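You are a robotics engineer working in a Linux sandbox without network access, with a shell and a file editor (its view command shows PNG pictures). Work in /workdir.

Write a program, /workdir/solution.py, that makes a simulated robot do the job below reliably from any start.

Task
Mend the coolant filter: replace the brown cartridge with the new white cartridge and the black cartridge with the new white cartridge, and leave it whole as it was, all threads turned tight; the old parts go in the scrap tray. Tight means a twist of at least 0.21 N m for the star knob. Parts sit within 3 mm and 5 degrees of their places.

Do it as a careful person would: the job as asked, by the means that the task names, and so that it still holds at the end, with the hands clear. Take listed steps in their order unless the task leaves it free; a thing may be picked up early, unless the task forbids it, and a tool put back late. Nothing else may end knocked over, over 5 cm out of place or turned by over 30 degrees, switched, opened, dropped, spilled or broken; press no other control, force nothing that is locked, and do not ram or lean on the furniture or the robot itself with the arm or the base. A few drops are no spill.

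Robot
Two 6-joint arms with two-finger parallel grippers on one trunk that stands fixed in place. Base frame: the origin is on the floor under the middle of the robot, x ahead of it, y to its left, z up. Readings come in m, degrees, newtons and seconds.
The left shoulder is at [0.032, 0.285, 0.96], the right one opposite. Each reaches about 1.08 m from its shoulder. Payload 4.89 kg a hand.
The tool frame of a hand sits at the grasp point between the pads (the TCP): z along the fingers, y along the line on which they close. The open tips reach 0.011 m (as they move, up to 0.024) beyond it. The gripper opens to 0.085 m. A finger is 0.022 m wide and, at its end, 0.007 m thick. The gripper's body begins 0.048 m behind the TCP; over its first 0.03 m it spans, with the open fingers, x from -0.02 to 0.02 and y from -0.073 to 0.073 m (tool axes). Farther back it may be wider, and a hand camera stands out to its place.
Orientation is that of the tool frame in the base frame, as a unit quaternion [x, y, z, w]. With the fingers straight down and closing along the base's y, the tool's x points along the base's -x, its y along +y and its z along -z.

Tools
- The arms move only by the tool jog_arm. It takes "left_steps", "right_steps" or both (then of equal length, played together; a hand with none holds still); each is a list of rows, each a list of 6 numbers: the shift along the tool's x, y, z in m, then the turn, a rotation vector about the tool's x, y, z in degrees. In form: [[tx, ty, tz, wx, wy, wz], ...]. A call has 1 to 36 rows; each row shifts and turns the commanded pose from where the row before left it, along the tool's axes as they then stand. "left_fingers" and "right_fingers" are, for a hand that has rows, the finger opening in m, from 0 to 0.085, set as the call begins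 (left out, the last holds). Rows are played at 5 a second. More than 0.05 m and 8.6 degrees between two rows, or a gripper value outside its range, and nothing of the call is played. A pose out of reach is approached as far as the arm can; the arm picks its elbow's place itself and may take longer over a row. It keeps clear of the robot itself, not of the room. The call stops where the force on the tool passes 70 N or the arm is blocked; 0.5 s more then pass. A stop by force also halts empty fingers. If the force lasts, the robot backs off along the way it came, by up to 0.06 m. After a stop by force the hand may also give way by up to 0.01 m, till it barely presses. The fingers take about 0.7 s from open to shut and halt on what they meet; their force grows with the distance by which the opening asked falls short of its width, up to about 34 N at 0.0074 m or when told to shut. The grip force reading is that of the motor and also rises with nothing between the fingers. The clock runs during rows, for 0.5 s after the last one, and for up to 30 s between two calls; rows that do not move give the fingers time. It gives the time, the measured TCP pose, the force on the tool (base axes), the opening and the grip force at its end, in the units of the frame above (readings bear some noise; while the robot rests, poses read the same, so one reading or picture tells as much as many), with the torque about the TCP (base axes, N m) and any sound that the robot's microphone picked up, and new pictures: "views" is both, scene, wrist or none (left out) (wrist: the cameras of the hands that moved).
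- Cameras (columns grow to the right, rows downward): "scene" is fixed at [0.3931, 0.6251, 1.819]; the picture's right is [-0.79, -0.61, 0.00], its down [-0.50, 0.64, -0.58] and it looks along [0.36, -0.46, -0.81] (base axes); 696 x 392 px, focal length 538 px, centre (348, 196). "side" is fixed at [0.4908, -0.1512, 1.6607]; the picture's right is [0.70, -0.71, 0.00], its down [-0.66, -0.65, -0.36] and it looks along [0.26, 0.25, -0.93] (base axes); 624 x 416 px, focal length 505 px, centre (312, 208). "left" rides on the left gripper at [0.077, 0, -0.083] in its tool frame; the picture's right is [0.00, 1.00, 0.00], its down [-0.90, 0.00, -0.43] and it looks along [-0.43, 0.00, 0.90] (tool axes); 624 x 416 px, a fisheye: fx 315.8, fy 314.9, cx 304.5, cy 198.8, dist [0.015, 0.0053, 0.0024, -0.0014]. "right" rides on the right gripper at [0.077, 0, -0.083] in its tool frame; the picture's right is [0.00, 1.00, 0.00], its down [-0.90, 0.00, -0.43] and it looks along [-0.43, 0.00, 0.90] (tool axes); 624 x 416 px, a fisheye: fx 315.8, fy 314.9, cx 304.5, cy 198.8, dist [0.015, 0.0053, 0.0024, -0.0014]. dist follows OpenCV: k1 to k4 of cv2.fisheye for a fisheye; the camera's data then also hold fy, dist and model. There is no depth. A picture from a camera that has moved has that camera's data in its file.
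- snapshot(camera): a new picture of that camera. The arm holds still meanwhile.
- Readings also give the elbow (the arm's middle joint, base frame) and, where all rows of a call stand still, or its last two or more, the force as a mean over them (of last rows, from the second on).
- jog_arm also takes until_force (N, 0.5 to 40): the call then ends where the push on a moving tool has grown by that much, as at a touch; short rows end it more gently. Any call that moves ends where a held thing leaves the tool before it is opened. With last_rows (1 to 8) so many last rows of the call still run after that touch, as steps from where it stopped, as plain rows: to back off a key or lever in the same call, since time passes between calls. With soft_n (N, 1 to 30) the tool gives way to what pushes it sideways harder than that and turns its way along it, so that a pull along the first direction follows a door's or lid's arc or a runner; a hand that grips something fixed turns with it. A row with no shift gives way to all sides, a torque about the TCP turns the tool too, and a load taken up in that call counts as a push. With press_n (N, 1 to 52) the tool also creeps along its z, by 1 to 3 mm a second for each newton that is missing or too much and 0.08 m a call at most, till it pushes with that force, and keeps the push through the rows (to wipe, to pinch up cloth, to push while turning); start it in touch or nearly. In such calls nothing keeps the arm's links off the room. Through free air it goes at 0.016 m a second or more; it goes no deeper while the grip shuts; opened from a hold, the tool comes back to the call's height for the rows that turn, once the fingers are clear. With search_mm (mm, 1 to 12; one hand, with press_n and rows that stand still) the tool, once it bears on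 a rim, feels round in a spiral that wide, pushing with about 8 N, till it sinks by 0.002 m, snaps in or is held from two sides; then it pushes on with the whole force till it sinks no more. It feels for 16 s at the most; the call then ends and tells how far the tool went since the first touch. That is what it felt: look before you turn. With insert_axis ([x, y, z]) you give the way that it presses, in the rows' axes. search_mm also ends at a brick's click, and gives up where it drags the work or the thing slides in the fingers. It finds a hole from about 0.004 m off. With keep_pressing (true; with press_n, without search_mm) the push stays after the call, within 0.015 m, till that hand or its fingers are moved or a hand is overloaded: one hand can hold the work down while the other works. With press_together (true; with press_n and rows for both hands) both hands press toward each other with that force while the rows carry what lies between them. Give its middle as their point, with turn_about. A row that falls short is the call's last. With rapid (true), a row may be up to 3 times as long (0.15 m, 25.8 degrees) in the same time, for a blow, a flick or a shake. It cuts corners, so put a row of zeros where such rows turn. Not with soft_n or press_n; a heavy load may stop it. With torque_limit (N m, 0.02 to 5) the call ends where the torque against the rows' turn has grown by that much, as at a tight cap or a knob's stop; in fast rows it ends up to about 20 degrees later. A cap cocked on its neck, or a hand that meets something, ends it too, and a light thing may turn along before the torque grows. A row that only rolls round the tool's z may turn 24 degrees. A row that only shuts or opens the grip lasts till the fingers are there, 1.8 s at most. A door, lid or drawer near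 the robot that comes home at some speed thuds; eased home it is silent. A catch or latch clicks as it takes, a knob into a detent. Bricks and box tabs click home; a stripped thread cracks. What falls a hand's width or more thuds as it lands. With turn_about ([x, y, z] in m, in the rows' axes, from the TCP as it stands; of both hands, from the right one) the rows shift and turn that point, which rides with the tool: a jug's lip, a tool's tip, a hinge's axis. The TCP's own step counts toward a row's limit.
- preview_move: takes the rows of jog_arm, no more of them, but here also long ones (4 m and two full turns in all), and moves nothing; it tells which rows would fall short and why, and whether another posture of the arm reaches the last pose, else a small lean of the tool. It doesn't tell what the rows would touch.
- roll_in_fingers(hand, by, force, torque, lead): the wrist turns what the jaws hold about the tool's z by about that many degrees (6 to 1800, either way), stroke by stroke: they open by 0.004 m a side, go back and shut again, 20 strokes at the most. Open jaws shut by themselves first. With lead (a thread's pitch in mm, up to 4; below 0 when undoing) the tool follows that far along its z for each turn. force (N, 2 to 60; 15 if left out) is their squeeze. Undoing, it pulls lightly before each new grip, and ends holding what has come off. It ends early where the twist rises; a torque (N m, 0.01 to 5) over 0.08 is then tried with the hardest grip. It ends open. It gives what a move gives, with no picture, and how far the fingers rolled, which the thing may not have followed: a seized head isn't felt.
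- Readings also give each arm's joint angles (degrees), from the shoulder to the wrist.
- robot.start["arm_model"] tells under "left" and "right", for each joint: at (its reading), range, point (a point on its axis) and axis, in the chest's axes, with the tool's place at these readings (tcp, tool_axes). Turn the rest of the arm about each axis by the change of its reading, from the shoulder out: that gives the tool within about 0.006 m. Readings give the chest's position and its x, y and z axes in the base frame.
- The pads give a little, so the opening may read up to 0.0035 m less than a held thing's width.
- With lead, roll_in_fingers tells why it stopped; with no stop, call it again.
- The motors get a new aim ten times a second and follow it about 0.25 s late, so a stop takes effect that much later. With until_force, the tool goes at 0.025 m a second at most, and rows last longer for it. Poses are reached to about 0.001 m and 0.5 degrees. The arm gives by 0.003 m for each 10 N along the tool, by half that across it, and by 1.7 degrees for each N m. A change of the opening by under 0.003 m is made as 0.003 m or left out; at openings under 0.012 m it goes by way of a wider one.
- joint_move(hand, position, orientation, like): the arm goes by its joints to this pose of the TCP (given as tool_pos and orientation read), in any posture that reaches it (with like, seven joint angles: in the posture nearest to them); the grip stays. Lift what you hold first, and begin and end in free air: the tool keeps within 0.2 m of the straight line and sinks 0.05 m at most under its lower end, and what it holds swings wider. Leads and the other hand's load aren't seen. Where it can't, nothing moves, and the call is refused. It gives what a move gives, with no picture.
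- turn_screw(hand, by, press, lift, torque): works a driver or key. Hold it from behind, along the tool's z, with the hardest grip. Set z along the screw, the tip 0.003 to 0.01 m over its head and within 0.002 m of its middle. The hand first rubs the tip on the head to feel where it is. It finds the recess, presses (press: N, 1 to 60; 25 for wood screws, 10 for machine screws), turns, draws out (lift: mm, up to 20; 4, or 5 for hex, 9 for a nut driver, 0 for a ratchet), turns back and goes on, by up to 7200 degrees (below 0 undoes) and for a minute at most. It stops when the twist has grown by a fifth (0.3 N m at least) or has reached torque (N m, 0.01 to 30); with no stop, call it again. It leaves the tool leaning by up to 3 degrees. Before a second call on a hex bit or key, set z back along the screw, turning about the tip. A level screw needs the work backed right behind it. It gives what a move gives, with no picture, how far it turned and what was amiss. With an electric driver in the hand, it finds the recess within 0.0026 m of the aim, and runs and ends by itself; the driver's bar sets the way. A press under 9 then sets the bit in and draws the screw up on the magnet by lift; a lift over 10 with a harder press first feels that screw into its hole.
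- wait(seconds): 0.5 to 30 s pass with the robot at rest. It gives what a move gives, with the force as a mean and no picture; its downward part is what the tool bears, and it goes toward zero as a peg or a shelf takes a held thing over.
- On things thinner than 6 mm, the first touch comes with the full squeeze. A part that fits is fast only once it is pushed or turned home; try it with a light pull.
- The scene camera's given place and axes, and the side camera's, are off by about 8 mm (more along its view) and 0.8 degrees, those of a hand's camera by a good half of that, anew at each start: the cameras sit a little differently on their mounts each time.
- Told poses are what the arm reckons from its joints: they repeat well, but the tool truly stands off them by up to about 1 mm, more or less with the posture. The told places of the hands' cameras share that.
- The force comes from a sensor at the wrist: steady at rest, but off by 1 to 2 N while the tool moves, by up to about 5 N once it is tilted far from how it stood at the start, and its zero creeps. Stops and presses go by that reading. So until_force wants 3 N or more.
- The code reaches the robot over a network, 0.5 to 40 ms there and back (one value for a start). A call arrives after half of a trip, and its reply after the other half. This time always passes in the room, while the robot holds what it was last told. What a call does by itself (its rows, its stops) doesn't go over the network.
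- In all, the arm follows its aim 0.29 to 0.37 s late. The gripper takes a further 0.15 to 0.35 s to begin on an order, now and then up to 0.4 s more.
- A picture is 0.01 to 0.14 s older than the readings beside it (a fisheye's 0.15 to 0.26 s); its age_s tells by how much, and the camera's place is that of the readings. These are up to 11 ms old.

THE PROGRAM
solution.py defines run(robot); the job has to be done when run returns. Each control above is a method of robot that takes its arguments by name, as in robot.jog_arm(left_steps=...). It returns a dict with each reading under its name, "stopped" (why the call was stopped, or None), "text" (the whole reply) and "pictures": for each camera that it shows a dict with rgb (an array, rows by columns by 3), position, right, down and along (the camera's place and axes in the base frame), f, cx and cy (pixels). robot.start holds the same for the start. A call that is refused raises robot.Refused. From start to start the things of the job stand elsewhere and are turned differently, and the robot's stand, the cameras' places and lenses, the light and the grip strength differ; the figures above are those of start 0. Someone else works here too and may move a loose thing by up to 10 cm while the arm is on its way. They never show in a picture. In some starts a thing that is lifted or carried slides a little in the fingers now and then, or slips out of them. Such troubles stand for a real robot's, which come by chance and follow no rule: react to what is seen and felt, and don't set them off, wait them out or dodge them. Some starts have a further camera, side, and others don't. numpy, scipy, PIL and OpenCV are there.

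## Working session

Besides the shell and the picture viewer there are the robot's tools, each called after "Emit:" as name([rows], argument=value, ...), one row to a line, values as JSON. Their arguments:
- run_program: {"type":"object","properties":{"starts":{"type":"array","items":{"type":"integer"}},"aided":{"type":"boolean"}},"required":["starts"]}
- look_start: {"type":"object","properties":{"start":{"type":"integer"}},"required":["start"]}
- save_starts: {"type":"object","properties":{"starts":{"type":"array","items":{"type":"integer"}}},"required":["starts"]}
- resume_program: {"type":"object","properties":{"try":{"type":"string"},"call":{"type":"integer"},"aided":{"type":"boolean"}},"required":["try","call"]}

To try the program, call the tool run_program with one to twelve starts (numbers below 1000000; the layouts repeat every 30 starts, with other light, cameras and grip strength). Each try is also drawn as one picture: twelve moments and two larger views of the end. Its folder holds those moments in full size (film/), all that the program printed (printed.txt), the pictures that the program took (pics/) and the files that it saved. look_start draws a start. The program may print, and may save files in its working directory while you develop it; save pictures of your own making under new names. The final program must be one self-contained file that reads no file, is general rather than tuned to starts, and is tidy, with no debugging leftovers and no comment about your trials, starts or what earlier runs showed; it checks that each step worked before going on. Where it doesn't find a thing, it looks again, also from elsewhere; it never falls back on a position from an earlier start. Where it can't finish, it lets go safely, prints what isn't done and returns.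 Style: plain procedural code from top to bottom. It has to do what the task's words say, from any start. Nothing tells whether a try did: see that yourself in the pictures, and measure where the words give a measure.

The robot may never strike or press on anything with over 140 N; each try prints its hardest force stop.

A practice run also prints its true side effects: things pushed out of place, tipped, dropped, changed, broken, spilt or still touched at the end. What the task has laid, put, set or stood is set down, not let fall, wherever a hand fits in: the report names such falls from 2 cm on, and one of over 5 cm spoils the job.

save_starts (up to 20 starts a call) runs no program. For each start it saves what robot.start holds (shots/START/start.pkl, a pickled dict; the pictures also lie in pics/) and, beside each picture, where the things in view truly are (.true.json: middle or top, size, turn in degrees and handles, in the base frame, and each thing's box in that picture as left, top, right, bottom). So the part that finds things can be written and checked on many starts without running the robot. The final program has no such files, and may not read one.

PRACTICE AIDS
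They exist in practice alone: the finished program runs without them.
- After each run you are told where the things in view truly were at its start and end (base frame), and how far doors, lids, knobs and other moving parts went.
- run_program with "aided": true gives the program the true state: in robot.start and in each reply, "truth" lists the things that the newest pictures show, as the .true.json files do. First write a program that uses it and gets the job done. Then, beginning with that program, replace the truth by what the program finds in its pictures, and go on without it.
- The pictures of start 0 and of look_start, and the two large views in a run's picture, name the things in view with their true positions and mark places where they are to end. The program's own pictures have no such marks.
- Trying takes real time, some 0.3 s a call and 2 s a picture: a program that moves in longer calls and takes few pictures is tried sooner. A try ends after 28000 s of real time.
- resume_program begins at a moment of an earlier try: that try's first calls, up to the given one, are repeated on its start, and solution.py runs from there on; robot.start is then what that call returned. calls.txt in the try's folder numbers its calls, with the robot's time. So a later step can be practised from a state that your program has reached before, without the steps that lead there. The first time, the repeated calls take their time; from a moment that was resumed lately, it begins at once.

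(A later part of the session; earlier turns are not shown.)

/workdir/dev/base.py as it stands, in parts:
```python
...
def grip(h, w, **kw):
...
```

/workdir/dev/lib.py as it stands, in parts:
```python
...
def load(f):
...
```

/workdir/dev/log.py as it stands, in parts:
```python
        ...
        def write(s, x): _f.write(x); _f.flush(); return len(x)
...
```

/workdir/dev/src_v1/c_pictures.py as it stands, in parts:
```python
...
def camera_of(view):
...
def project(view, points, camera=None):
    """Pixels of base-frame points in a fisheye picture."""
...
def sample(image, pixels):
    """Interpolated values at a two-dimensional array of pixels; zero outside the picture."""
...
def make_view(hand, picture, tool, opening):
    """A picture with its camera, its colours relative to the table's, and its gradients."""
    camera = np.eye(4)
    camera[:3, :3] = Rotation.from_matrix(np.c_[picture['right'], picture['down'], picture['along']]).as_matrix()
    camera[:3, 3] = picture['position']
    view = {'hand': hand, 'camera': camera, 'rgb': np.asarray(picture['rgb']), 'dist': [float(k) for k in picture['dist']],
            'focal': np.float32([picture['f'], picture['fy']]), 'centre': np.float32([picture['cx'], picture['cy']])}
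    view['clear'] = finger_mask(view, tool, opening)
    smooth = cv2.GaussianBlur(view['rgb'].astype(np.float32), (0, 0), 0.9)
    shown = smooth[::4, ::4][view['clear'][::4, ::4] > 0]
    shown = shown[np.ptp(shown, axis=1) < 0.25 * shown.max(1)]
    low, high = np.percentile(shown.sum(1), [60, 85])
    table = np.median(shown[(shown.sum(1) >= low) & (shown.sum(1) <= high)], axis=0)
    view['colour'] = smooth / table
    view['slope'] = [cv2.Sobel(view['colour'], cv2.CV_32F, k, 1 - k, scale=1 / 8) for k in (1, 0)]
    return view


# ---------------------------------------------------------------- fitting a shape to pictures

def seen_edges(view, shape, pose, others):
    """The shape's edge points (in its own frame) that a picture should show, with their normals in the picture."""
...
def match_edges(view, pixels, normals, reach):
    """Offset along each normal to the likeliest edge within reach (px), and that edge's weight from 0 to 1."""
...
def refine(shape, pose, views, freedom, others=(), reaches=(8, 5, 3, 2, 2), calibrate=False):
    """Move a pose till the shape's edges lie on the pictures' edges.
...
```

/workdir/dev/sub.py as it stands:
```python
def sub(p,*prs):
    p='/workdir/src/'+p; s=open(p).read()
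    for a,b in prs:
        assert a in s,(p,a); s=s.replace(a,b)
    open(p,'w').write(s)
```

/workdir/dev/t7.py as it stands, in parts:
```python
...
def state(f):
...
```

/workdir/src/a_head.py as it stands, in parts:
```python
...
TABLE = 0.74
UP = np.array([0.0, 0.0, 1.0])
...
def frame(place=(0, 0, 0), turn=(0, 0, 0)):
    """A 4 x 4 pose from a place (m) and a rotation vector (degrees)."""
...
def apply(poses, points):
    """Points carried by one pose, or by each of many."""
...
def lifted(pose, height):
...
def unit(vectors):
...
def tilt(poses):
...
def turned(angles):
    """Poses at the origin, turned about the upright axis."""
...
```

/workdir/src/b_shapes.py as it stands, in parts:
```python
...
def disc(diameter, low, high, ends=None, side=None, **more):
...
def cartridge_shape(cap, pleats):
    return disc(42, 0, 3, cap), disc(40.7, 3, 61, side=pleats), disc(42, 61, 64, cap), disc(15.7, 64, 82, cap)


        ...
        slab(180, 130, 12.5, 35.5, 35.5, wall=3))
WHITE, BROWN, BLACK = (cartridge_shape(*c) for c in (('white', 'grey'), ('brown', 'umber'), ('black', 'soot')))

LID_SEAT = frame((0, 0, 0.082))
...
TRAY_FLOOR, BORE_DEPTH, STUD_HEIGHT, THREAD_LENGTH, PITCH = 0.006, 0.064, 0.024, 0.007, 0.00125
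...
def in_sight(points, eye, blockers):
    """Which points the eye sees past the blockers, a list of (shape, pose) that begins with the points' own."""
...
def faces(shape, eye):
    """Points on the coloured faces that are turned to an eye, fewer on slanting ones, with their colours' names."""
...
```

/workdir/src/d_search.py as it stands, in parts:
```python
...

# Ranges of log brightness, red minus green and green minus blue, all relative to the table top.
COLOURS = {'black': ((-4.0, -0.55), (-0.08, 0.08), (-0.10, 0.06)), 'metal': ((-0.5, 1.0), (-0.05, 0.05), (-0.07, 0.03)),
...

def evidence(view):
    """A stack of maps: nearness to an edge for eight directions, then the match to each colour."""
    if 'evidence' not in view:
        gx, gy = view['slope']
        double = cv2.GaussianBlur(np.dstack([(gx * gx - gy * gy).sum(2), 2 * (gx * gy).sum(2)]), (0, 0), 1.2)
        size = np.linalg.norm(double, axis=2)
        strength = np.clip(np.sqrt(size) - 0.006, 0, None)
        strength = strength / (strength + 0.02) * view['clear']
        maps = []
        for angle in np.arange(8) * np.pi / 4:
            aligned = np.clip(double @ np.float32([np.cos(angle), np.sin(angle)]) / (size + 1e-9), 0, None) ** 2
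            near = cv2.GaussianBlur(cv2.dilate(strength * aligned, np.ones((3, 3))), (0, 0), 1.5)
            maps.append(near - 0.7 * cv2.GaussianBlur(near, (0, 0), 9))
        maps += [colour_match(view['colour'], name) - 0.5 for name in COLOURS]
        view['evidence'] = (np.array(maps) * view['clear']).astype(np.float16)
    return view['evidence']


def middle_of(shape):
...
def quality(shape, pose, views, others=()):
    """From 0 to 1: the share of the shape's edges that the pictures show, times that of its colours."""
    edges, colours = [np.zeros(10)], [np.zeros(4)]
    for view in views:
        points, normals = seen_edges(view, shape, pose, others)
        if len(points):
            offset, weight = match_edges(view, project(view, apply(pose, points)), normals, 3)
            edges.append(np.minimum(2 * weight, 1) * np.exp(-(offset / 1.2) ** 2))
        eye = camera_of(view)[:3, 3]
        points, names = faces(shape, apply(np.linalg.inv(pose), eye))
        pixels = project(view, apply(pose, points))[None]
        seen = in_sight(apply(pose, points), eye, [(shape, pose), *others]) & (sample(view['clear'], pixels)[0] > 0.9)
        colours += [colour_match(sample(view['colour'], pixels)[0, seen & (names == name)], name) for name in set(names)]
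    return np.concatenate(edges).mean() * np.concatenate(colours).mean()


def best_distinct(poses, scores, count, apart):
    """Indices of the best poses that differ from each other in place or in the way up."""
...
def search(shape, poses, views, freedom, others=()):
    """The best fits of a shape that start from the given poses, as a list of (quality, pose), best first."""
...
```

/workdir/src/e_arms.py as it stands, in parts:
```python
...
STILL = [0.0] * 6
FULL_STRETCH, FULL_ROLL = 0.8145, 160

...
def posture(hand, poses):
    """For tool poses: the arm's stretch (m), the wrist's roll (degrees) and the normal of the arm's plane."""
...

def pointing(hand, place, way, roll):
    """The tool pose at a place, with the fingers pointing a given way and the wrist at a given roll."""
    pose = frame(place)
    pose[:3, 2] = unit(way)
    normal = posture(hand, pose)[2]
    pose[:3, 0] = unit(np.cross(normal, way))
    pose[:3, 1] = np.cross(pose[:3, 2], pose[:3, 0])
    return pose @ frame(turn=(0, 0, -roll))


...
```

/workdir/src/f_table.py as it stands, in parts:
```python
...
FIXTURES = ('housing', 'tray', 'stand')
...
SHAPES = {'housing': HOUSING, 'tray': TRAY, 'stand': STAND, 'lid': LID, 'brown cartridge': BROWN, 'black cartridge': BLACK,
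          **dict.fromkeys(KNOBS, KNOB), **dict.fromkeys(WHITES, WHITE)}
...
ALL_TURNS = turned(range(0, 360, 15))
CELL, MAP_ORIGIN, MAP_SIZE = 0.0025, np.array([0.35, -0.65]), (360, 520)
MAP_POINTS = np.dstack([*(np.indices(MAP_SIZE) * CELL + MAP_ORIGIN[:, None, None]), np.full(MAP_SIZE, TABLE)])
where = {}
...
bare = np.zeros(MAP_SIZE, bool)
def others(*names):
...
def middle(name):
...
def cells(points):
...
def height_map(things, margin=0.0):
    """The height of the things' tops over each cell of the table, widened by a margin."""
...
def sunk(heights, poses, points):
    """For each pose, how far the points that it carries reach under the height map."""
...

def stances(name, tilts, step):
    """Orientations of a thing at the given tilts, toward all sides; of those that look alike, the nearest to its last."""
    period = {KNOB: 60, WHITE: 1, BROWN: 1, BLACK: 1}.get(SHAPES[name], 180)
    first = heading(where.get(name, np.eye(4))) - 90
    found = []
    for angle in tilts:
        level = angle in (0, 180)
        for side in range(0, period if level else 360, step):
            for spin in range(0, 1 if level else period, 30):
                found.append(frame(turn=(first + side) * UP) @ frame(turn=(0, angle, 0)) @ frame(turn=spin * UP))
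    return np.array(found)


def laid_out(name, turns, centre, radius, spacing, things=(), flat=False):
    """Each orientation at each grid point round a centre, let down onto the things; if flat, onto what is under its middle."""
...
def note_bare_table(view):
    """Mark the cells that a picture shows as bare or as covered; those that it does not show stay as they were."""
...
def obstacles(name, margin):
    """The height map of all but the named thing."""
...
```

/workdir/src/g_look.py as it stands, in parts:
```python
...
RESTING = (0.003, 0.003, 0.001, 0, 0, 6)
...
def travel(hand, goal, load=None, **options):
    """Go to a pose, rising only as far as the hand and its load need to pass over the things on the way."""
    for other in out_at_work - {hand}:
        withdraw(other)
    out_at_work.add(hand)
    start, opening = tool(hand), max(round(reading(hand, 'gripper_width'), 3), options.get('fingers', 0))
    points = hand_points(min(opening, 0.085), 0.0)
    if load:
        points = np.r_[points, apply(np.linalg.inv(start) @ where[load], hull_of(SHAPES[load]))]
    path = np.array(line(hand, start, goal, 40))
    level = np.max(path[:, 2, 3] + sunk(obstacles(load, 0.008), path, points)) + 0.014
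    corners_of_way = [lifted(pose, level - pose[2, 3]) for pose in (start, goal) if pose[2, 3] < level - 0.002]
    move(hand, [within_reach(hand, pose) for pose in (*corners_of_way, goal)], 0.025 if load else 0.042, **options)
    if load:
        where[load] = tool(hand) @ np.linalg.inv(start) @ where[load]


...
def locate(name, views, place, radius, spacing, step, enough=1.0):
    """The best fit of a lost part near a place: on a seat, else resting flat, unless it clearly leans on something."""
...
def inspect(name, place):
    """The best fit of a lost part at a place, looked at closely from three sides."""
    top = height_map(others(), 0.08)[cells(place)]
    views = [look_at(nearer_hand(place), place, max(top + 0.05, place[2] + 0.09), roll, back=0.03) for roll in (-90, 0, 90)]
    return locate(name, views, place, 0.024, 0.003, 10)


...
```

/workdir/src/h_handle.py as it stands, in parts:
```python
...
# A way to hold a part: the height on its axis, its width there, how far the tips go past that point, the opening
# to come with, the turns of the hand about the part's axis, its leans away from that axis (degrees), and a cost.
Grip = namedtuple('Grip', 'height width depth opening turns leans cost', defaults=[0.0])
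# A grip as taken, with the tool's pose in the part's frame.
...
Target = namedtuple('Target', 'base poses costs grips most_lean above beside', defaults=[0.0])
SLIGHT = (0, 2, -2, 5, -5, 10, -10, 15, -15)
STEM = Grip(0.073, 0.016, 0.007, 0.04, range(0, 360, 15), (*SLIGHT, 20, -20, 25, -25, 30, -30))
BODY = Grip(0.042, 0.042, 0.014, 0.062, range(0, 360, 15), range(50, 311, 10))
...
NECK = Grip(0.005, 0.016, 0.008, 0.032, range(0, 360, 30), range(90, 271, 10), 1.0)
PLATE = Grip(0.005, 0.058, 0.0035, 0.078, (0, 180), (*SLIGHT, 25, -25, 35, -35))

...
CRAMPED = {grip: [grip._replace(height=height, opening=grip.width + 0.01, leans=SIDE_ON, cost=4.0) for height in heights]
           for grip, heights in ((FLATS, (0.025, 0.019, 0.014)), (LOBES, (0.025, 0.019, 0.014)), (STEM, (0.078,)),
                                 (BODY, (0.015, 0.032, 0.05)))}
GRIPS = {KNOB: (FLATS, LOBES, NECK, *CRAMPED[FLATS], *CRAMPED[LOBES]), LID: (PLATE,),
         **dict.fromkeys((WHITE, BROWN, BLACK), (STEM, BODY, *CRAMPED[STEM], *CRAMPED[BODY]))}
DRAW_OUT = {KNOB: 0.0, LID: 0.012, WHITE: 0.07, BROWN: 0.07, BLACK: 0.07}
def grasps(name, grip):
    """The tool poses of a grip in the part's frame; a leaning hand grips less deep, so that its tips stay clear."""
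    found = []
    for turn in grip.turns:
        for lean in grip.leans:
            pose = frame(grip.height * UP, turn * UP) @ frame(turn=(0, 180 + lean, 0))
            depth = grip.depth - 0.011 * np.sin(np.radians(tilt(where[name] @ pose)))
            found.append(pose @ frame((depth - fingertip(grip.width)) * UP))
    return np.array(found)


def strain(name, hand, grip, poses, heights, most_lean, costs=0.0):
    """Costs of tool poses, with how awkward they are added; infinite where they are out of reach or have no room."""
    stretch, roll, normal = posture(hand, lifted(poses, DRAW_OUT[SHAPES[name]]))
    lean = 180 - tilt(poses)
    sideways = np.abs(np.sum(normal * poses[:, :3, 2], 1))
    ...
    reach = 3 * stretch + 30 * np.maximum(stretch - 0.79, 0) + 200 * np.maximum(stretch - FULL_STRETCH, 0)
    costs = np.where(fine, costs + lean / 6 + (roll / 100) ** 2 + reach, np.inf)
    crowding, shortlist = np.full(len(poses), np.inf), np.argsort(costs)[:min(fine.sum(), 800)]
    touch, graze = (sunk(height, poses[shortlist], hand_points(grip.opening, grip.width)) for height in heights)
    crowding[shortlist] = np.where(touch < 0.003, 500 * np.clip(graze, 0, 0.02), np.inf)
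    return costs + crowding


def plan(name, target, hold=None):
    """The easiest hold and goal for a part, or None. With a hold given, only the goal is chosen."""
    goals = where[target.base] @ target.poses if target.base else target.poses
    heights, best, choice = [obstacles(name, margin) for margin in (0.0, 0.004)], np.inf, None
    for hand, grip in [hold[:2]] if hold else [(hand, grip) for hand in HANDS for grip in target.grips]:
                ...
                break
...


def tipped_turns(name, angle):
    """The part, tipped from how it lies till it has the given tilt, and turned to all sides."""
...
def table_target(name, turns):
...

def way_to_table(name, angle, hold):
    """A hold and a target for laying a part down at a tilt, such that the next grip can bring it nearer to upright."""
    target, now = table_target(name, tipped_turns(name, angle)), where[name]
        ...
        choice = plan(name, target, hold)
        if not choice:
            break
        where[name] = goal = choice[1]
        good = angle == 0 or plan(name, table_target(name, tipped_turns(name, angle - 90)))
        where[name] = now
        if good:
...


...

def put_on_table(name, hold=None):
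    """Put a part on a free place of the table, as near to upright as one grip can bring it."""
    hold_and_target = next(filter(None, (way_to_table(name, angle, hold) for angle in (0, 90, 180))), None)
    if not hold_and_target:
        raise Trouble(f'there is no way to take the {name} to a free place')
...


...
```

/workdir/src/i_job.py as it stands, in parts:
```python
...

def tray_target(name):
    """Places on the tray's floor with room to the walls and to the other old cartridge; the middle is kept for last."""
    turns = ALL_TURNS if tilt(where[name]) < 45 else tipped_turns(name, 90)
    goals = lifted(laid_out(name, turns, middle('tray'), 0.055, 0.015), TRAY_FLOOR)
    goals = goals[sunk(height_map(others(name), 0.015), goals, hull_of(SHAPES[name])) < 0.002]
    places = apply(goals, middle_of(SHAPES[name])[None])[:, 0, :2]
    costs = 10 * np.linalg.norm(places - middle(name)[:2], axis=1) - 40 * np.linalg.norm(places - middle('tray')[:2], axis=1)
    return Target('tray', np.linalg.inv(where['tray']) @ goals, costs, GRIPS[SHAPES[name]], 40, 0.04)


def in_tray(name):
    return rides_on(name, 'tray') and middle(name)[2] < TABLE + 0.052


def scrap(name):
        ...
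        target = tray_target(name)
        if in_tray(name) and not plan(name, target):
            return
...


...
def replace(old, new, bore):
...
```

View /workdir/runs/020_start32/film.png

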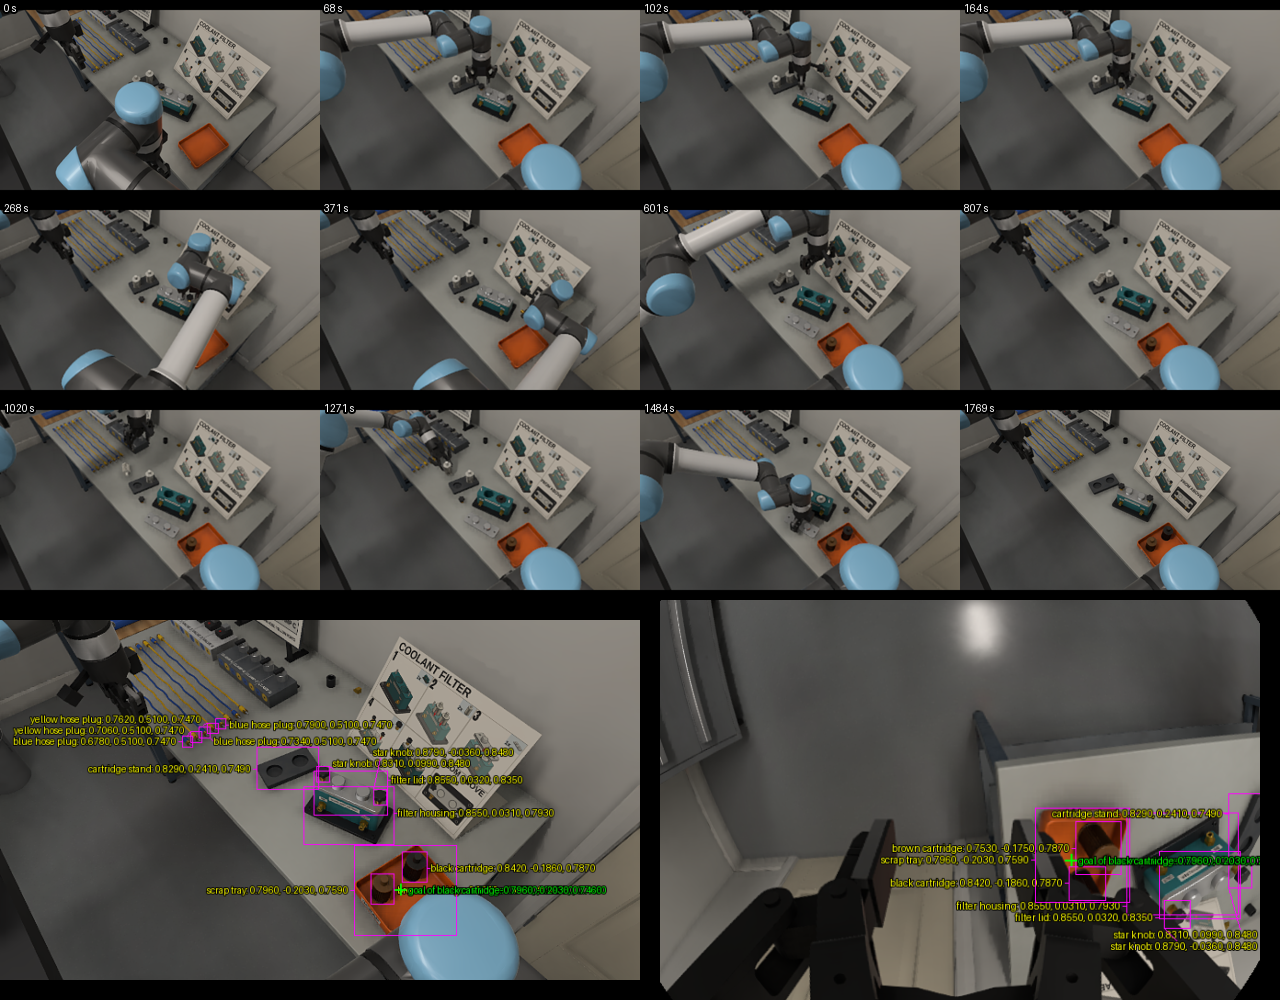

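```bash
cd /workdir && cat > dev/eps.py <<'EOF'
exec(open('/workdir/dev/t7.py').read().split("if __name__")[0])
import re
def episodes(pattern='runs/020*', word='cartridge'):
    for run in sorted(glob.glob(pattern)):
        fs=sorted(glob.glob(f'{run}/v*.pkl')); ts=None; name=None
        for l in open(f'{run}/log.txt'):
            m=re.search(r'> inspect (.*?) \[(.*?)\]',l)
            if m: name,place=m.group(1),np.array(m.group(2).split(),float)[:3]
            if '< inspect' in l and word in name:
                if ts is None: ts=[pickle.load(open(f,'rb'))['t'] for f in fs]
                t=float(l.split()[0]); g=[f for f,tt in zip(fs,ts) if tt<=t+0.05][-3:]
                yield run,name,place,g
def truth_of(name,V,place):
    key='knob' if 'knob' in name else 'white' if 'white' in name else name
    T=[t for v in V for t in v['truth'] if key in t['name'] and 'centre' in t and not any(np.linalg.norm(middle(n)-t['centre'])<0.01 for n in where if n not in FIXTURES)]
    return min(T,key=lambda t:np.linalg.norm(place-t['centre'])) if T else None
EOF
cat > /tmp/a.py <<'EOF'
exec(open('/workdir/dev/eps.py').read())
out=[]
for run,name,place,g in episodes():
    state(g[0]); V=[load(f) for f in g]; t=truth_of(name,V,place)
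    if t is None or np.linalg.norm(place-t['centre'])>0.03: continue
    P=laid_out(name,stances(name,(t['tilt'],),10),np.array(t['centre']),0.004,0.002); P[:,2,3]+=t['centre'][2]-apply(P,middle_of(SHAPES[name])[None])[:,0,2]
    q,p=search(SHAPES[name],P,V,RESTING,others())[0]
    e=apply(p,middle_of(SHAPES[name]))-t['centre']
    print(run[5:],name,t['tilt'],round(q,2),(e*1000).round(1),'axial',round(e@p[:3,2]*1000,1),t.get('size'))
    out.append((name,g,p,t))
pickle.dump(out,open('/tmp/carts.pkl','wb'))
EOF
python3 /tmp/a.py
```

```text
020_start30 brown cartridge 90 0.47 [ 0.6  1.3 -0.3] axial -1.3 [0.042, 0.042, 0.082]
020_start30 first white cartridge 0 0.72 [-0.5  0.9 -0.5] axial -0.5 [0.042, 0.042, 0.082]
020_start32 first white cartridge 90 0.26 [-0.7 -0.7  0.6] axial -0.9 [0.042, 0.042, 0.082]
020_start32 first white cartridge 90 0.27 [-1.2 -0.8  1. ] axial -1.4 [0.042, 0.042, 0.082]
020_start32 first white cartridge 90 0.28 [-1.6 -1.   0.6] axial -1.8 [0.042, 0.042, 0.082]
020_start32 first white cartridge 180 0.64 [ 0.7 -0.2 -1.9] axial 1.9 [0.042, 0.042, 0.082]
020_start32 first white cartridge 90 0.33 [ 1.5  0.5 -3.2] axial -1.2 [0.042, 0.042, 0.082]
020_start32 first white cartridge 90 0.36 [ 1.9  1.5 -0.1] axial -2.3 [0.042, 0.042, 0.082]
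020_start32 first white cartridge 90 0.38 [ 2.   1.6 -0.2] axial -2.4 [0.042, 0.042, 0.082]
020_start32 first white cartridge 90 0.38 [ 2.1  1.4 -0.3] axial -2.3 [0.042, 0.042, 0.082]
020_start32 black cartridge 0 0.65 [-0.2 -0.7 -2.2] axial -2.2 [0.042, 0.042, 0.082]
020_start32 second white cartridge 0 0.72 [ 1.4 -0.7 -1.2] axial -1.2 [0.042, 0.042, 0.082]
020_start34 brown cartridge 13 0.57 [ 0.8  0.1 -1.3] axial -1.3 [0.042, 0.042, 0.082]
020_start34 brown cartridge 90 0.55 [ 2.4  0.5 -0.5] axial -2.4 [0.042, 0.042, 0.082]
020_start34 first white cartridge 0 0.66 [ 0.4  1.6 -1.1] axial -1.1 [0.042, 0.042, 0.082]
020_start34 black cartridge 90 0.53 [1.6 0.4 0.3] axial -0.8 [0.042, 0.042, 0.082]
020_start38 first white cartridge 90 0.32 [3.  1.4 1.4] axial -2.7 [0.042, 0.042, 0.082]
020_start38 first white cartridge 90 0.3 [3.1 1.3 0.4] axial -2.7 [0.042, 0.042, 0.082]
020_start38 first white cartridge 90 0.33 [3.  1.5 0.4] axial -2.7 [0.042, 0.042, 0.082]
020_start38 first white cartridge 90 0.29 [ 2.3  1.6 -2.4] axial -2.4 [0.042, 0.042, 0.082]
020_start38 first white cartridge 90 0.27 [ 2.1  1.7 -2.4] axial -2.5 [0.042, 0.042, 0.082]
020_start38 first white cartridge 90 0.26 [ 2.2  1.4 -2.7] axial -2.2 [0.042, 0.042, 0.082]
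020_start39 brown cartridge 0 0.69 [-0.2 -0.6 -1.9] axial -1.9 [0.042, 0.042, 0.082]
020_start39 first white cartridge 0 0.74 [ 1.4 -0.3 -0.9] axial -0.9 [0.042, 0.042, 0.082]
020_start39 second white cartridge 0 0.69 [ 1.8  0.2 -0.9] axial -0.9 [0.042, 0.042, 0.082]
020_start41 first white cartridge 90 0.38 [-0.3 -3.2 -0.1] axial 3.2 [0.042, 0.042, 0.082]
020_start41 first white cartridge 90 0.39 [-0.2  0.3  0.1] axial -0.3 [0.042, 0.042, 0.082]
020_start41 first white cartridge 90 0.31 [-0.1 -1.  -2.6] axial 1.0 [0.042, 0.042, 0.082]
020_start41 first white cartridge 90 0.36 [-0.2  0.1 -0.2] axial -0.1 [0.042, 0.042, 0.082]
020_start41 first white cartridge 90 0.36 [-0.4  0.4  0.2] axial -0.4 [0.042, 0.042, 0.082]
020_start41 black cartridge 0 0.63 [ 0.5 -1.3 -1. ] axial -1.0 [0.042, 0.042, 0.082]
020_start41 black cartridge 0 0.63 [-0.2  0.  -1.4] axial -1.4 [0.042, 0.042, 0.082]
020_start41 second white cartridge 90 0.33 [ 0.7 -1.3 -0.5] axial -1.2 [0.042, 0.042, 0.082]
020_start41 second white cartridge 90 0.37 [ 0.7 -1.6  0.5] axial -1.3 [0.042, 0.042, 0.082]
020_start41 second white cartridge 90 0.29 [-0.5 -0.6 -2. ] axial 0.2 [0.042, 0.042, 0.082]
020_start41 second white cartridge 90 0.34 [ 0.7 -1.5  0. ] axial -1.3 [0.042, 0.042, 0.082]
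020_start41 second white cartridge 90 0.35 [ 0.9 -1.5  0.1] axial -1.4 [0.042, 0.042, 0.082]
```

```bash
cd /workdir && cat > /tmp/a.py <<'EOF'
exec(open('/workdir/dev/eps.py').read())
C=pickle.load(open('/tmp/carts.pkl','rb'))
pick=[0,2,5,7,13,15,16,19,26,29,32,36]+[1,14,23,30,22]
E=[]
for k in pick:
    name,g,p,t=C[k]; state(g[0]); V=[load(f) for f in g]
    p=p.copy(); p[:3,3]+=np.array(t['centre'])-apply(p,middle_of(SHAPES[name])); E.append((name,g,V,p,t))
def eq(shape,pose,V):
    e=[]
    for v in V:
        P,N=seen_edges(v,shape,pose,others())
        if len(P): o,w=match_edges(v,project(v,apply(pose,P)),N,3); e.append(np.minimum(2*w,1)*np.exp(-(o/1.2)**2))
    return np.concatenate(e).mean()
def ev(b,t_,dp=40.7,top=64,ds=15.7,dc=42):
    sh=(disc(dc,0,b,'white'),disc(dp,b,top-t_,side='grey'),disc(dc,top-t_,top,'white'),disc(ds,top,82,'white')); r=[];ax=[]
    for name,g,V,p,t in E:
        state(g[0]); q=refine(sh,p,V,RESTING,others(),(5,3,2,2)); r.append(eq(sh,q,V)); ax.append((q-p)[:3,3]@p[:3,2]*1000)
    r=np.array(r); print(b,t_,dp,top,ds,dc,'lying %.3f standing %.3f'%(r[:12].mean(),r[12:].mean()),'axial %.1f sd %.1f; standing %.1f'%(np.mean(ax[:12]),np.std(ax[:12]),np.mean(ax[12:])),flush=True)
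for b,t_ in ((3,3),(4,4),(5,3),(5,4),(5,5),(4,3),(6,4)): ev(b,t_)
for kw in ({'top':63},{'top':62},{'dp':41.4},{'dp':40},{'ds':16.2},{'ds':15.2}): ev(4,4,**kw)
# colours
for part in ('grey','white'):
  for sel,lab in ((E[:12],'lying'),(E[12:],'standing')):
    X=[]
    for name,g,V,p,t in sel:
        if 'white' not in name: continue
        state(g[0])
        for v in V:
            eye=camera_of(v)[:3,3]; pts,nm=faces(WHITE,apply(np.linalg.inv(p),eye)); px=project(v,apply(p,pts))[None]
            seen=in_sight(apply(p,pts),eye,[(WHITE,p),*others()])&(sample(v['clear'],px)[0]>0.9)&(nm==part)
            c=sample(v['colour'],px)[0,seen]; l=c.mean(-1)
            rough=cv2.GaussianBlur(np.hypot(*(s.mean(2) for s in v['slope'])),(0,0),2)/(v['colour'].mean(2)+.1)
            X.append(np.c_[np.log(l+.05),-np.diff(c)/(l[:,None]+.15),sample(rough,px)[0,seen]])
    print(part,lab,np.percentile(np.concatenate(X),[3,10,50,90,97],axis=0).T.round(3).tolist())
EOF
python3 /tmp/a.py
```

```text
3 3 40.7 64 15.7 42 lying 0.545 standing 0.752 axial -0.2 sd 1.0; standing -0.9
4 4 40.7 64 15.7 42 lying 0.603 standing 0.745 axial -0.1 sd 1.1; standing -0.9
5 3 40.7 64 15.7 42 lying 0.559 standing 0.749 axial 0.0 sd 0.9; standing -0.9
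5 4 40.7 64 15.7 42 lying 0.664 standing 0.746 axial -0.3 sd 1.1; standing -0.9
5 5 40.7 64 15.7 42 lying 0.632 standing 0.739 axial 0.1 sd 1.0; standing -0.9
4 3 40.7 64 15.7 42 lying 0.521 standing 0.749 axial 0.2 sd 0.8; standing -0.9
6 4 40.7 64 15.7 42 lying 0.618 standing 0.744 axial -0.4 sd 1.0; standing -0.9
4 4 40.7 63 15.7 42 lying 0.696 standing 0.728 axial 0.5 sd 1.0; standing -0.2
4 4 40.7 62 15.7 42 lying 0.660 standing 0.691 axial 1.2 sd 0.9; standing 0.4
4 4 41.4 64 15.7 42 lying 0.607 standing 0.757 axial -0.1 sd 1.1; standing -0.9
4 4 40 64 15.7 42 lying 0.570 standing 0.732 axial -0.1 sd 1.1; standing -0.9
4 4 40.7 64 16.2 42 lying 0.602 standing 0.719 axial -0.1 sd 1.1; standing -0.7
4 4 40.7 64 15.2 42 lying 0.601 standing 0.731 axial -0.1 sd 1.1; standing -1.0
grey lying [[-0.651, -0.528, -0.057, 0.188, 0.258], [0.011, 0.016, 0.024, 0.032, 0.036], [0.006, 0.009, 0.018, 0.036, 0.047], [0.011, 0.015, 0.028, 0.06, 0.086]]Traceback (most recent call last):
  File "/tmp/a.py", line 34, in <module>
    print(part,lab,np.percentile(np.concatenate(X),[3,10,50,90,97],axis=0).T.round(3).tolist())
                   ~~~~~~~~~~~~~^^^^^^^^^^^^^^^^^^^^^^^^^^^^^^^^^^^^^^^^^^
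    return _quantile_unchecked(
        a, q, axis, out, overwrite_input, method, keepdims, weights)
    return _ureduce(a,
                    func=_quantile_ureduce_func,
    ...<5 lines>...
                    overwrite_input=overwrite_input,
                    method=method)
    r = func(a, **kwargs)
    result = _quantile(arr,
                       quantiles=q,
    ...<2 lines>...
                       out=out,
                       weights=wgt)
    slices_having_nans = np.isnan(arr[-1, ...])
                                  ~~~^^^^^^^^^
IndexError: index -1 is out of bounds for axis 0 with size 0
```

```bash
cd /workdir && python3 - <<'EOF'
s=open('/tmp/a.py').read()
a=s.index("for b,t_ in"); b=s.index("# colours")
s=s[:a]+"""for a in ((4.5,4.5,41.2,63.5),(4.5,4,41.2,63.5),(4,4,41.2,63.5),(4.5,4,41.2,63),(4.5,4,41.2,63.5,15.7,41.6),(4.5,4,41.2,63.5,15.7,42.4),(4,3.5,41.2,63)): ev(*a)
"""+s[b:].replace("    print(part,lab","    if sum(map(len,X)): print(part,lab")+"""
X=[]
for name,g,V,p,t in E:
    state(g[0]); bare.fill(False)
    for v in V:
        note_bare_table(v); rough=cv2.GaussianBlur(np.hypot(*(s.mean(2) for s in v['slope'])),(0,0),2)/(v['colour'].mean(2)+.1)
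    X.append(np.percentile(sample(rough*v['clear'],project(v,MAP_POINTS))[bare],[70,90]))
print(np.array(X).round(4).T)
"""
open('/tmp/a.py','w').write(s)
EOF
python3 /tmp/a.py
```

```text
4.5 4.5 41.2 63.5 15.7 42 lying 0.697 standing 0.743 axial 0.3 sd 1.0; standing -0.6
4.5 4 41.2 63.5 15.7 42 lying 0.700 standing 0.746 axial 0.1 sd 1.0; standing -0.6
4 4 41.2 63.5 15.7 42 lying 0.671 standing 0.747 axial 0.2 sd 1.0; standing -0.6
4.5 4 41.2 63 15.7 42 lying 0.710 standing 0.735 axial 0.4 sd 1.0; standing -0.2
4.5 4 41.2 63.5 15.7 41.6 lying 0.709 standing 0.721 axial 0.1 sd 1.0; standing -0.2
4.5 4 41.2 63.5 15.7 42.4 lying 0.684 standing 0.728 axial 0.1 sd 1.0; standing -0.9
4 3.5 41.2 63 15.7 42 lying 0.671 standing 0.739 axial 0.4 sd 1.0; standing -0.2
grey lying [[-0.651, -0.528, -0.057, 0.188, 0.258], [0.011, 0.016, 0.024, 0.032, 0.036], [0.006, 0.009, 0.018, 0.036, 0.047], [0.011, 0.015, 0.028, 0.06, 0.086]]
white lying [[-0.618, -0.323, 0.132, 0.395, 0.409], [-0.003, 0.002, 0.013, 0.022, 0.026], [-0.01, -0.007, 0.002, 0.019, 0.03], [0.003, 0.003, 0.041, 0.11, 0.179]]
white standing [[-0.28, -0.167, 0.241, 0.412, 0.426], [0.009, 0.011, 0.015, 0.019, 0.021], [-0.003, -0.002, 0.005, 0.014, 0.019], [0.002, 0.003, 0.01, 0.038, 0.054]]
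[[0.007 0.007 0.006 0.006 0.004 0.005 0.005 0.004 0.007 0.007 0.007 0.007 0.004 0.005 0.005 0.006 0.003]
 [0.01  0.009 0.009 0.009 0.007 0.009 0.008 0.007 0.009 0.01  0.01  0.01  0.006 0.008 0.007 0.009 0.005]]
```

```bash
cd /workdir && cat > /tmp/e.py <<'EOF'
exec(open('/workdir/dev/sub.py').read())
sub('b_shapes.py',
("    return disc(42, 0, 3, cap), disc(40.7, 3, 61, side=pleats), disc(42, 61, 64, cap), disc(15.7, 64, 82, cap)",
 "    return disc(42, 0, 4.5, cap), disc(41.2, 4.5, 59.5, side=pleats), disc(42, 59.5, 63.5, cap), disc(15.7, 63.5, 82, cap)"),
("('white', 'grey')","('white', 'paper')"))
sub('c_pictures.py',
('''    view['slope'] = [cv2.Sobel(view['colour'], cv2.CV_32F, k, 1 - k, scale=1 / 8) for k in (1, 0)]
''','''    view['slope'] = [cv2.Sobel(view['colour'], cv2.CV_32F, k, 1 - k, scale=1 / 8) for k in (1, 0)]
    light = view['colour'].mean(2)
    grain = cv2.GaussianBlur(np.hypot(*(slope.mean(2) for slope in view['slope'])), (0, 0), 2) / (light + 0.1)
    view['traits'] = np.dstack([np.log(light + 0.05), -np.diff(view['colour']) / (light[..., None] + 0.15), grain])
'''),
("its colours relative to the table's, and its gradients.","its colours relative to the table's, its gradients and the traits of its surfaces."))
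s=open('/workdir/src/d_search.py').read()
a=s.index('# Ranges of log'); b=s.index('def evidence')
s=s[:a]+'''# Ranges of log brightness, red minus green and green minus blue, all relative to the table top, and of grain.
COLOURS = {'black': ((-4.0, -0.55), (-0.08, 0.08), (-0.10, 0.06)),
           'metal': ((-0.5, 1.0), (-0.05, 0.05), (-0.07, 0.03)),
           'brass': ((-1.9, 0.4), (0.08, 0.32), (0.18, 0.70)),
           'teal': ((-1.7, 0.1), (-0.90, -0.25), (-0.20, 0.05)),
           'orange': ((-1.3, 0.3), (0.55, 1.30), (0.18, 0.60)),
           'white': ((-0.25, 1.0), (-0.03, 0.06), (-0.03, 0.05)),
           'paper': ((-1.1, 0.28), (-0.02, 0.07), (-0.03, 0.06), (0.015, 1.0)),
           'brown': ((-1.3, -0.2), (0.17, 0.45), (0.12, 0.38)),
           'umber': ((-2.8, -0.8), (0.10, 0.58), (0.04, 0.32)),
           'soot': ((-4.0, -1.0), (-0.08, 0.55), (-0.10, 0.17))}
EDGE_SAMPLES, FACE_SAMPLES = 48, 24


def colour_match(traits, name):
    """From 0 to 1, how well the traits of surfaces fit a named colour."""
    miss = sum((np.maximum(np.maximum(low - trait, trait - high), 0) / slack) ** 2
               for trait, (low, high), slack in zip(np.moveaxis(traits, -1, 0), COLOURS[name], (0.2, 0.05, 0.05, 0.006)))
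    return np.exp(-miss)


'''+s[b:]
open('/workdir/src/d_search.py','w').write(s)
sub('d_search.py',("colour_match(view['colour'], name)","colour_match(view['traits'], name)"),("sample(view['colour'], pixels)","sample(view['traits'], pixels)"))
EOF
python3 /tmp/e.py && cat > /tmp/a.py <<'EOF'
exec(open('/workdir/dev/eps.py').read())
for run,name,place,g in episodes(word='white'):
    if run[-2:] not in ('32','38','41','30'): continue
    state(g[0]); V=[load(f) for f in g]; t=truth_of(name,V,place); bare.fill(True)
    q,p=locate(name,V,place,0.024,0.003,10)
    e=np.linalg.norm(apply(p,middle_of(SHAPES[name]))-t['centre']) if t else -1
    print(run[9:],f'{q:.2f} tilt {tilt(p):.0f} Tt',t and t['tilt'],f'err {e*1000:.0f}', f"off {np.linalg.norm(place-t['centre'])*1000:.0f}" if t else '',end=' | ',flush=True)
EOF
python3 /tmp/a.py
```

```text
start30 0.73 tilt 0 Tt 0 err 1 off 1 | start32 0.68 tilt 90 Tt 90 err 1 off 2 | start32 0.70 tilt 90 Tt 90 err 1 off 3 | start32 0.29 tilt 166 Tt 90 err 311 off 303 | start32 0.69 tilt 90 Tt 90 err 1 off 1 | start32 0.30 tilt 180 Tt 90 err 320 off 338 | start32 0.64 tilt 180 Tt 180 err 2 off 2 | start32 0.67 tilt 90 Tt 90 err 2 off 21 | start32 0.66 tilt 90 Tt 90 err 2 off 24 | start32 0.65 tilt 90 Tt 90 err 2 off 3 | start32 0.65 tilt 90 Tt 90 err 2 off 3 | start32 0.26 tilt 0 Tt 90 err 365 off 380 | start32 0.72 tilt 0 Tt 0 err 2 off 2 | start38 0.69 tilt 90 Tt 90 err 2 off 45 | start38 0.57 tilt 90 Tt 90 err 19 off 59 | start38 0.64 tilt 90 Tt 90 err 2 off 4 | start38 0.68 tilt 90 Tt 90 err 2 off 20 | start38 0.20 tilt 180 Tt 90 err 182 off 205 | start38 0.68 tilt 90 Tt 90 err 3 off 4 | start38 0.20 tilt 90 Tt 90 err 396 off 398 | start38 0.65 tilt 90 Tt 90 err 3 off 2 | start38 0.65 tilt 90 Tt 90 err 3 off 3 | start38 0.20 tilt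 6 Tt 90 err 228 off 234 | start38 0.65 tilt 90 Tt 90 err 2 off 51 | start38 0.65 tilt 90 Tt 90 err 3 off 3 | start38 0.26 tilt 151 Tt 90 err 220 off 208 | start38 0.25 tilt 171 Tt 90 err 199 off 214 | start38 0.19 tilt 90 Tt 90 err 506 off 498 | start41 0.67 tilt 90 Tt 90 err 2 off 3 | start41 0.66 tilt 90 Tt 90 err 2 off 1 | start41 0.67 tilt 90 Tt 90 err 2 off 1 | start41 0.16 tilt 0 Tt 90 err 265 off 267 | start41 0.67 tilt 90 Tt 90 err 3 off 24 | start41 0.67 tilt 90 Tt 90 err 2 off 23 | start41 0.22 tilt 180 Tt 90 err 191 off 222 | start41 0.68 tilt 90 Tt 90 err 1 off 2 | start41 0.70 tilt 90 Tt 90 err 1 off 16 | start41 0.71 tilt 90 Tt 90 err 2 off 4 | start41 0.30 tilt 180 Tt 90 err 207 off 217 | start41 0.71 tilt 90 Tt 90 err 2 off 20 | start41 0.72 tilt 90 Tt 90 err 2 off 2 | 
```

```bash
cd /workdir && grep -m3 "plan black cartridge T:tray" <(tail -n 60 runs/020_start34/log.txt) | cut -c1-120; cat > /tmp/e.py <<'EOF'
exec(open('/workdir/dev/sub.py').read())
sub('e_arms.py',
('''def pointing(hand, place, way, roll):''','''def wrist_joints(hand, poses):
    """For tool poses, the middles of the wrist's three joints."""
    way, normal = poses[..., :3, 2], posture(hand, poses)[2]
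    last = poses[..., :3, 3] - 0.242 * way
    second = last - 0.1 * unit(np.cross(way, normal))
    return np.stack([last, second, second + (0.127 if hand == 'left' else -0.127) * normal], -2)


def pointing(hand, place, way, roll):'''))
sub('f_table.py',
('''def stances(name, tilts, step):''','''def wrist_sunk(heights, hand, poses):
    """For each tool pose, how far the wrist reaches under a height map that is widened by the wrist's girth."""
    joints = wrist_joints(hand, poses)
    return (np.maximum(heights[cells(joints)], TABLE + 0.03) + WRIST_RADIUS - joints[..., 2]).max(-1)


def stances(name, tilts, step):'''))
sub('e_arms.py',('FULL_STRETCH, FULL_ROLL = 0.8145, 160','FULL_STRETCH, FULL_ROLL, WRIST_RADIUS = 0.8145, 160, 0.075'))
sub('g_look.py',
('''    level = np.max(path[:, 2, 3] + sunk(obstacles(load, 0.008), path, points)) + 0.014
''','''    rise = np.maximum(sunk(obstacles(load, 0.008), path, points) + 0.014, wrist_sunk(obstacles(load, 0.06), hand, path))
    level = np.max(path[:, 2, 3] + rise)
'''),
('locate(name, views, place, 0.024, 0.003, 10)','locate(name, views, place, 0.03, 0.003, 10)'))
sub('h_handle.py',
('''its leans away from that axis (degrees), and a cost.
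Grip = namedtuple('Grip', 'height width depth opening turns leans cost', defaults=[0.0])''',
'''its leans away from that axis (degrees), a cost, and how
# far along the part's x the place of the grip lies.
Grip = namedtuple('Grip', 'height width depth opening turns leans cost x', defaults=[0.0, 0.0])'''),
('''PLATE = Grip(''','''FOOT = Grip(0.006, 0.042, 0.006, 0.056, range(0, 360, 15), range(130, 231, 10), 2.0)
BOSSES = [Grip(0.018, 0.034, 0.006, 0.048, (60, 90, 120, 240, 270, 300), SLIGHT, 6.0, x) for x in (-0.032, 0.032)]
PLATE = Grip('''),
("LID: (PLATE,),","LID: (PLATE, *BOSSES),"),
("(STEM, BODY, *CRAMPED[STEM]","(STEM, BODY, FOOT, *CRAMPED[STEM]"),
("frame(grip.height * UP, turn * UP)","frame((grip.x, 0, grip.height), turn * UP)"),
('''    costs = np.where(fine, costs''','''    fine &= wrist_sunk(heights[2], hand, poses) < 0
    costs = np.where(fine, costs'''),
("for height in heights)\n    crowding[short","for height in heights[:2])\n    crowding[short"),
("for margin in (0.0, 0.004)]","for margin in (0.0, 0.004, 0.06)]"),
('''def way_to_table(name, angle, hold):
    """A hold and a target for laying a part down at a tilt, such that the next grip can bring it nearer to upright."""''',
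'''def way_to_table(name, angle, hold, onward):
    """A hold and a target for laying a part down at a tilt, such that the next grip can right it or bring it onward."""'''),
('''        good = angle == 0 or plan(name, table_target(name, tipped_turns(name, angle - 90)))
''','''        following = table_target(name, tipped_turns(name, angle - 90)) if angle else onward
        good = following is None or plan(name, following)
'''),
('''def put_on_table(name, hold=None):
    """Put a part on a free place of the table, as near to upright as one grip can bring it."""
    hold_and_target = next(filter(None, (way_to_table(name, angle, hold) for angle in (0, 90, 180))), None)
''','''def put_on_table(name, hold=None, onward=None):
    """Put a part on a free place of the table, as near to upright as one grip can bring it."""
    angles = [angle for angle in (0, 90, 180) if angle < tilt(where[name]) + 50]
    hold_and_target = next(filter(None, (way_to_table(name, angle, hold, onward) for angle in angles)), None)
'''),
('''    if not choice:
        put_on_table(name)
''','''    if not choice:
        put_on_table(name, onward=target)
'''))
s=open('/workdir/src/i_job.py').read()
a=s.index('def tray_target'); b=s.index('def in_tray')
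s=s[:a]+'''def tray_target(name):
    """Places to stand on the tray's floor: room to the walls and to the other cartridge is good, the middle is not."""
    floor = np.uint8(height_map(others(name)) < TABLE + TRAY_FLOOR + 0.001)
    goals = lifted(laid_out(name, np.eye(4)[None], middle('tray'), 0.07, 0.005), TRAY_FLOOR)
    places = goals[:, :2, 3]
    room = cv2.distanceTransform(floor, cv2.DIST_L2, 5)[cells(places)] * CELL - SHAPES[name][0].corner
    costs = (10 * np.linalg.norm(places - middle(name)[:2], axis=1) - 400 * np.minimum(room, 0.018)
             - 40 * np.linalg.norm(places - middle('tray')[:2], axis=1))
    chosen = [k for k in best_distinct(goals, -costs, 24, 0.012) if room[k] > 0.008]
    goals = (np.linalg.inv(where['tray']) @ goals[chosen, None] @ ALL_TURNS).reshape(-1, 4, 4)
    return Target('tray', goals, np.repeat(costs[chosen], len(ALL_TURNS)), GRIPS[SHAPES[name]], 55, 0.04)


'''+s[b:]
open('/workdir/src/i_job.py','w').write(s)
EOF
python3 /tmp/e.py && cat > /tmp/a.py <<'EOF'
exec(open('/workdir/dev/t7.py').read().split("if __name__")[0])
def setup(run,n=None):
    fs=sorted(glob.glob(f'runs/{run}/v*.pkl'))[:n]; bare.fill(False)
    for f in fs[:14]+fs[-8:]: state(f); note_bare_table(load(f))
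def show(c): return None if not c else (c[0].hand,c[0].grip.width,c[0].grip.height,round(180-tilt(where[name]@c[0].pose)),c[1][:3,3].round(3) if not isinstance(c[1],Target) else show(plan(name,c[1],c[0])))
setup('020_start34'); name='black cartridge'; t0=time.time(); T=tray_target(name); print(len(T.poses),where['tray'][:3,3],middle('brown cartridge'),show(plan(name,T)),time.time()-t0)
name='brown cartridge'; del where['black cartridge']; t0=time.time(); T=tray_target(name); print(len(T.poses),show(plan(name,T)),time.time()-t0)
name='lid'; T=Target('housing', LID_SEAT @ turned((0, 180)), np.array([0.0, 10.0]), (PLATE,), 20, STUD_HEIGHT + 0.015, 0.09)
setup('020_start39'); t0=time.time(); print(where['lid'][:3,3],show(plan(name,T)),show(way_to_table(name,0,None,T)),time.time()-t0)
setup('020_start41'); where['lid']=frame((0.7478,0.1187,0.7387),61.9*UP); print(show(plan(name,T)),show(way_to_table(name,0,None,T)))
EOF
python3 /tmp/a.py
```

```text
1159.1 c527 .  plan black cartridge T:tray:0 = None  q cpu0.3
1185.1 c547 .  plan black cartridge T:tray:0 = None  q cpu0.3
1210.2 c566 .  plan black cartridge T:tray:0 = None  q cpu0.3
96 [ 0.848 -0.13   0.74 ] [ 0.867 -0.128  0.767] ('left', 0.016, 0.073, 2, array([ 0.793, -0.105,  0.746])) 0.6348130702972412
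576 None 0.48627638816833496
[0.697 0.004 0.739] None ('left', 0.034, 0.018, 0, ('left', 0.034, 0.018, 0, array([ 0.657, -0.016,  0.74 ]))) 2.559568405151367
None ('left', 0.034, 0.018, 0, ('left', 0.034, 0.018, 0, array([0.708, 0.139, 0.74 ])))
```

```bash
cd /workdir && cat > /tmp/e.py <<'EOF'
exec(open('/workdir/dev/sub.py').read())
sub('i_job.py',("if in_tray(name) and not plan(name, target):","if in_tray(name) and not (plan(name, target) or way_to_table(name, 0, None, target)):"))
EOF
python3 /tmp/e.py && ./mk.sh dev/log.py dev/drop.py && python3 dev/lint.py | grep -v "unused local" | head -20; du -sh runs; df -h /workdir | tail -1
```

```text
1578 solution.py
shadow height in lifted
shadow x in slab
shadow x in pair
shadow run in rim
shadow tool in finger_mask
shadow x in finger_mask
shadow tool in make_view
shadow others in seen_edges
shadow line in match_edges
shadow middle in match_edges
shadow others in refine
shadow calibrate in refine
shadow height in aspects
shadow others in quality
shadow others in search
shadow fit in lambda
shadow heights in height_map
shadow heights in sunk
shadow heights in wrist_sunk
shadow heights in laid_out
3.0G	runs
/dev/vda        252G  4.6G   77G   6% /
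```

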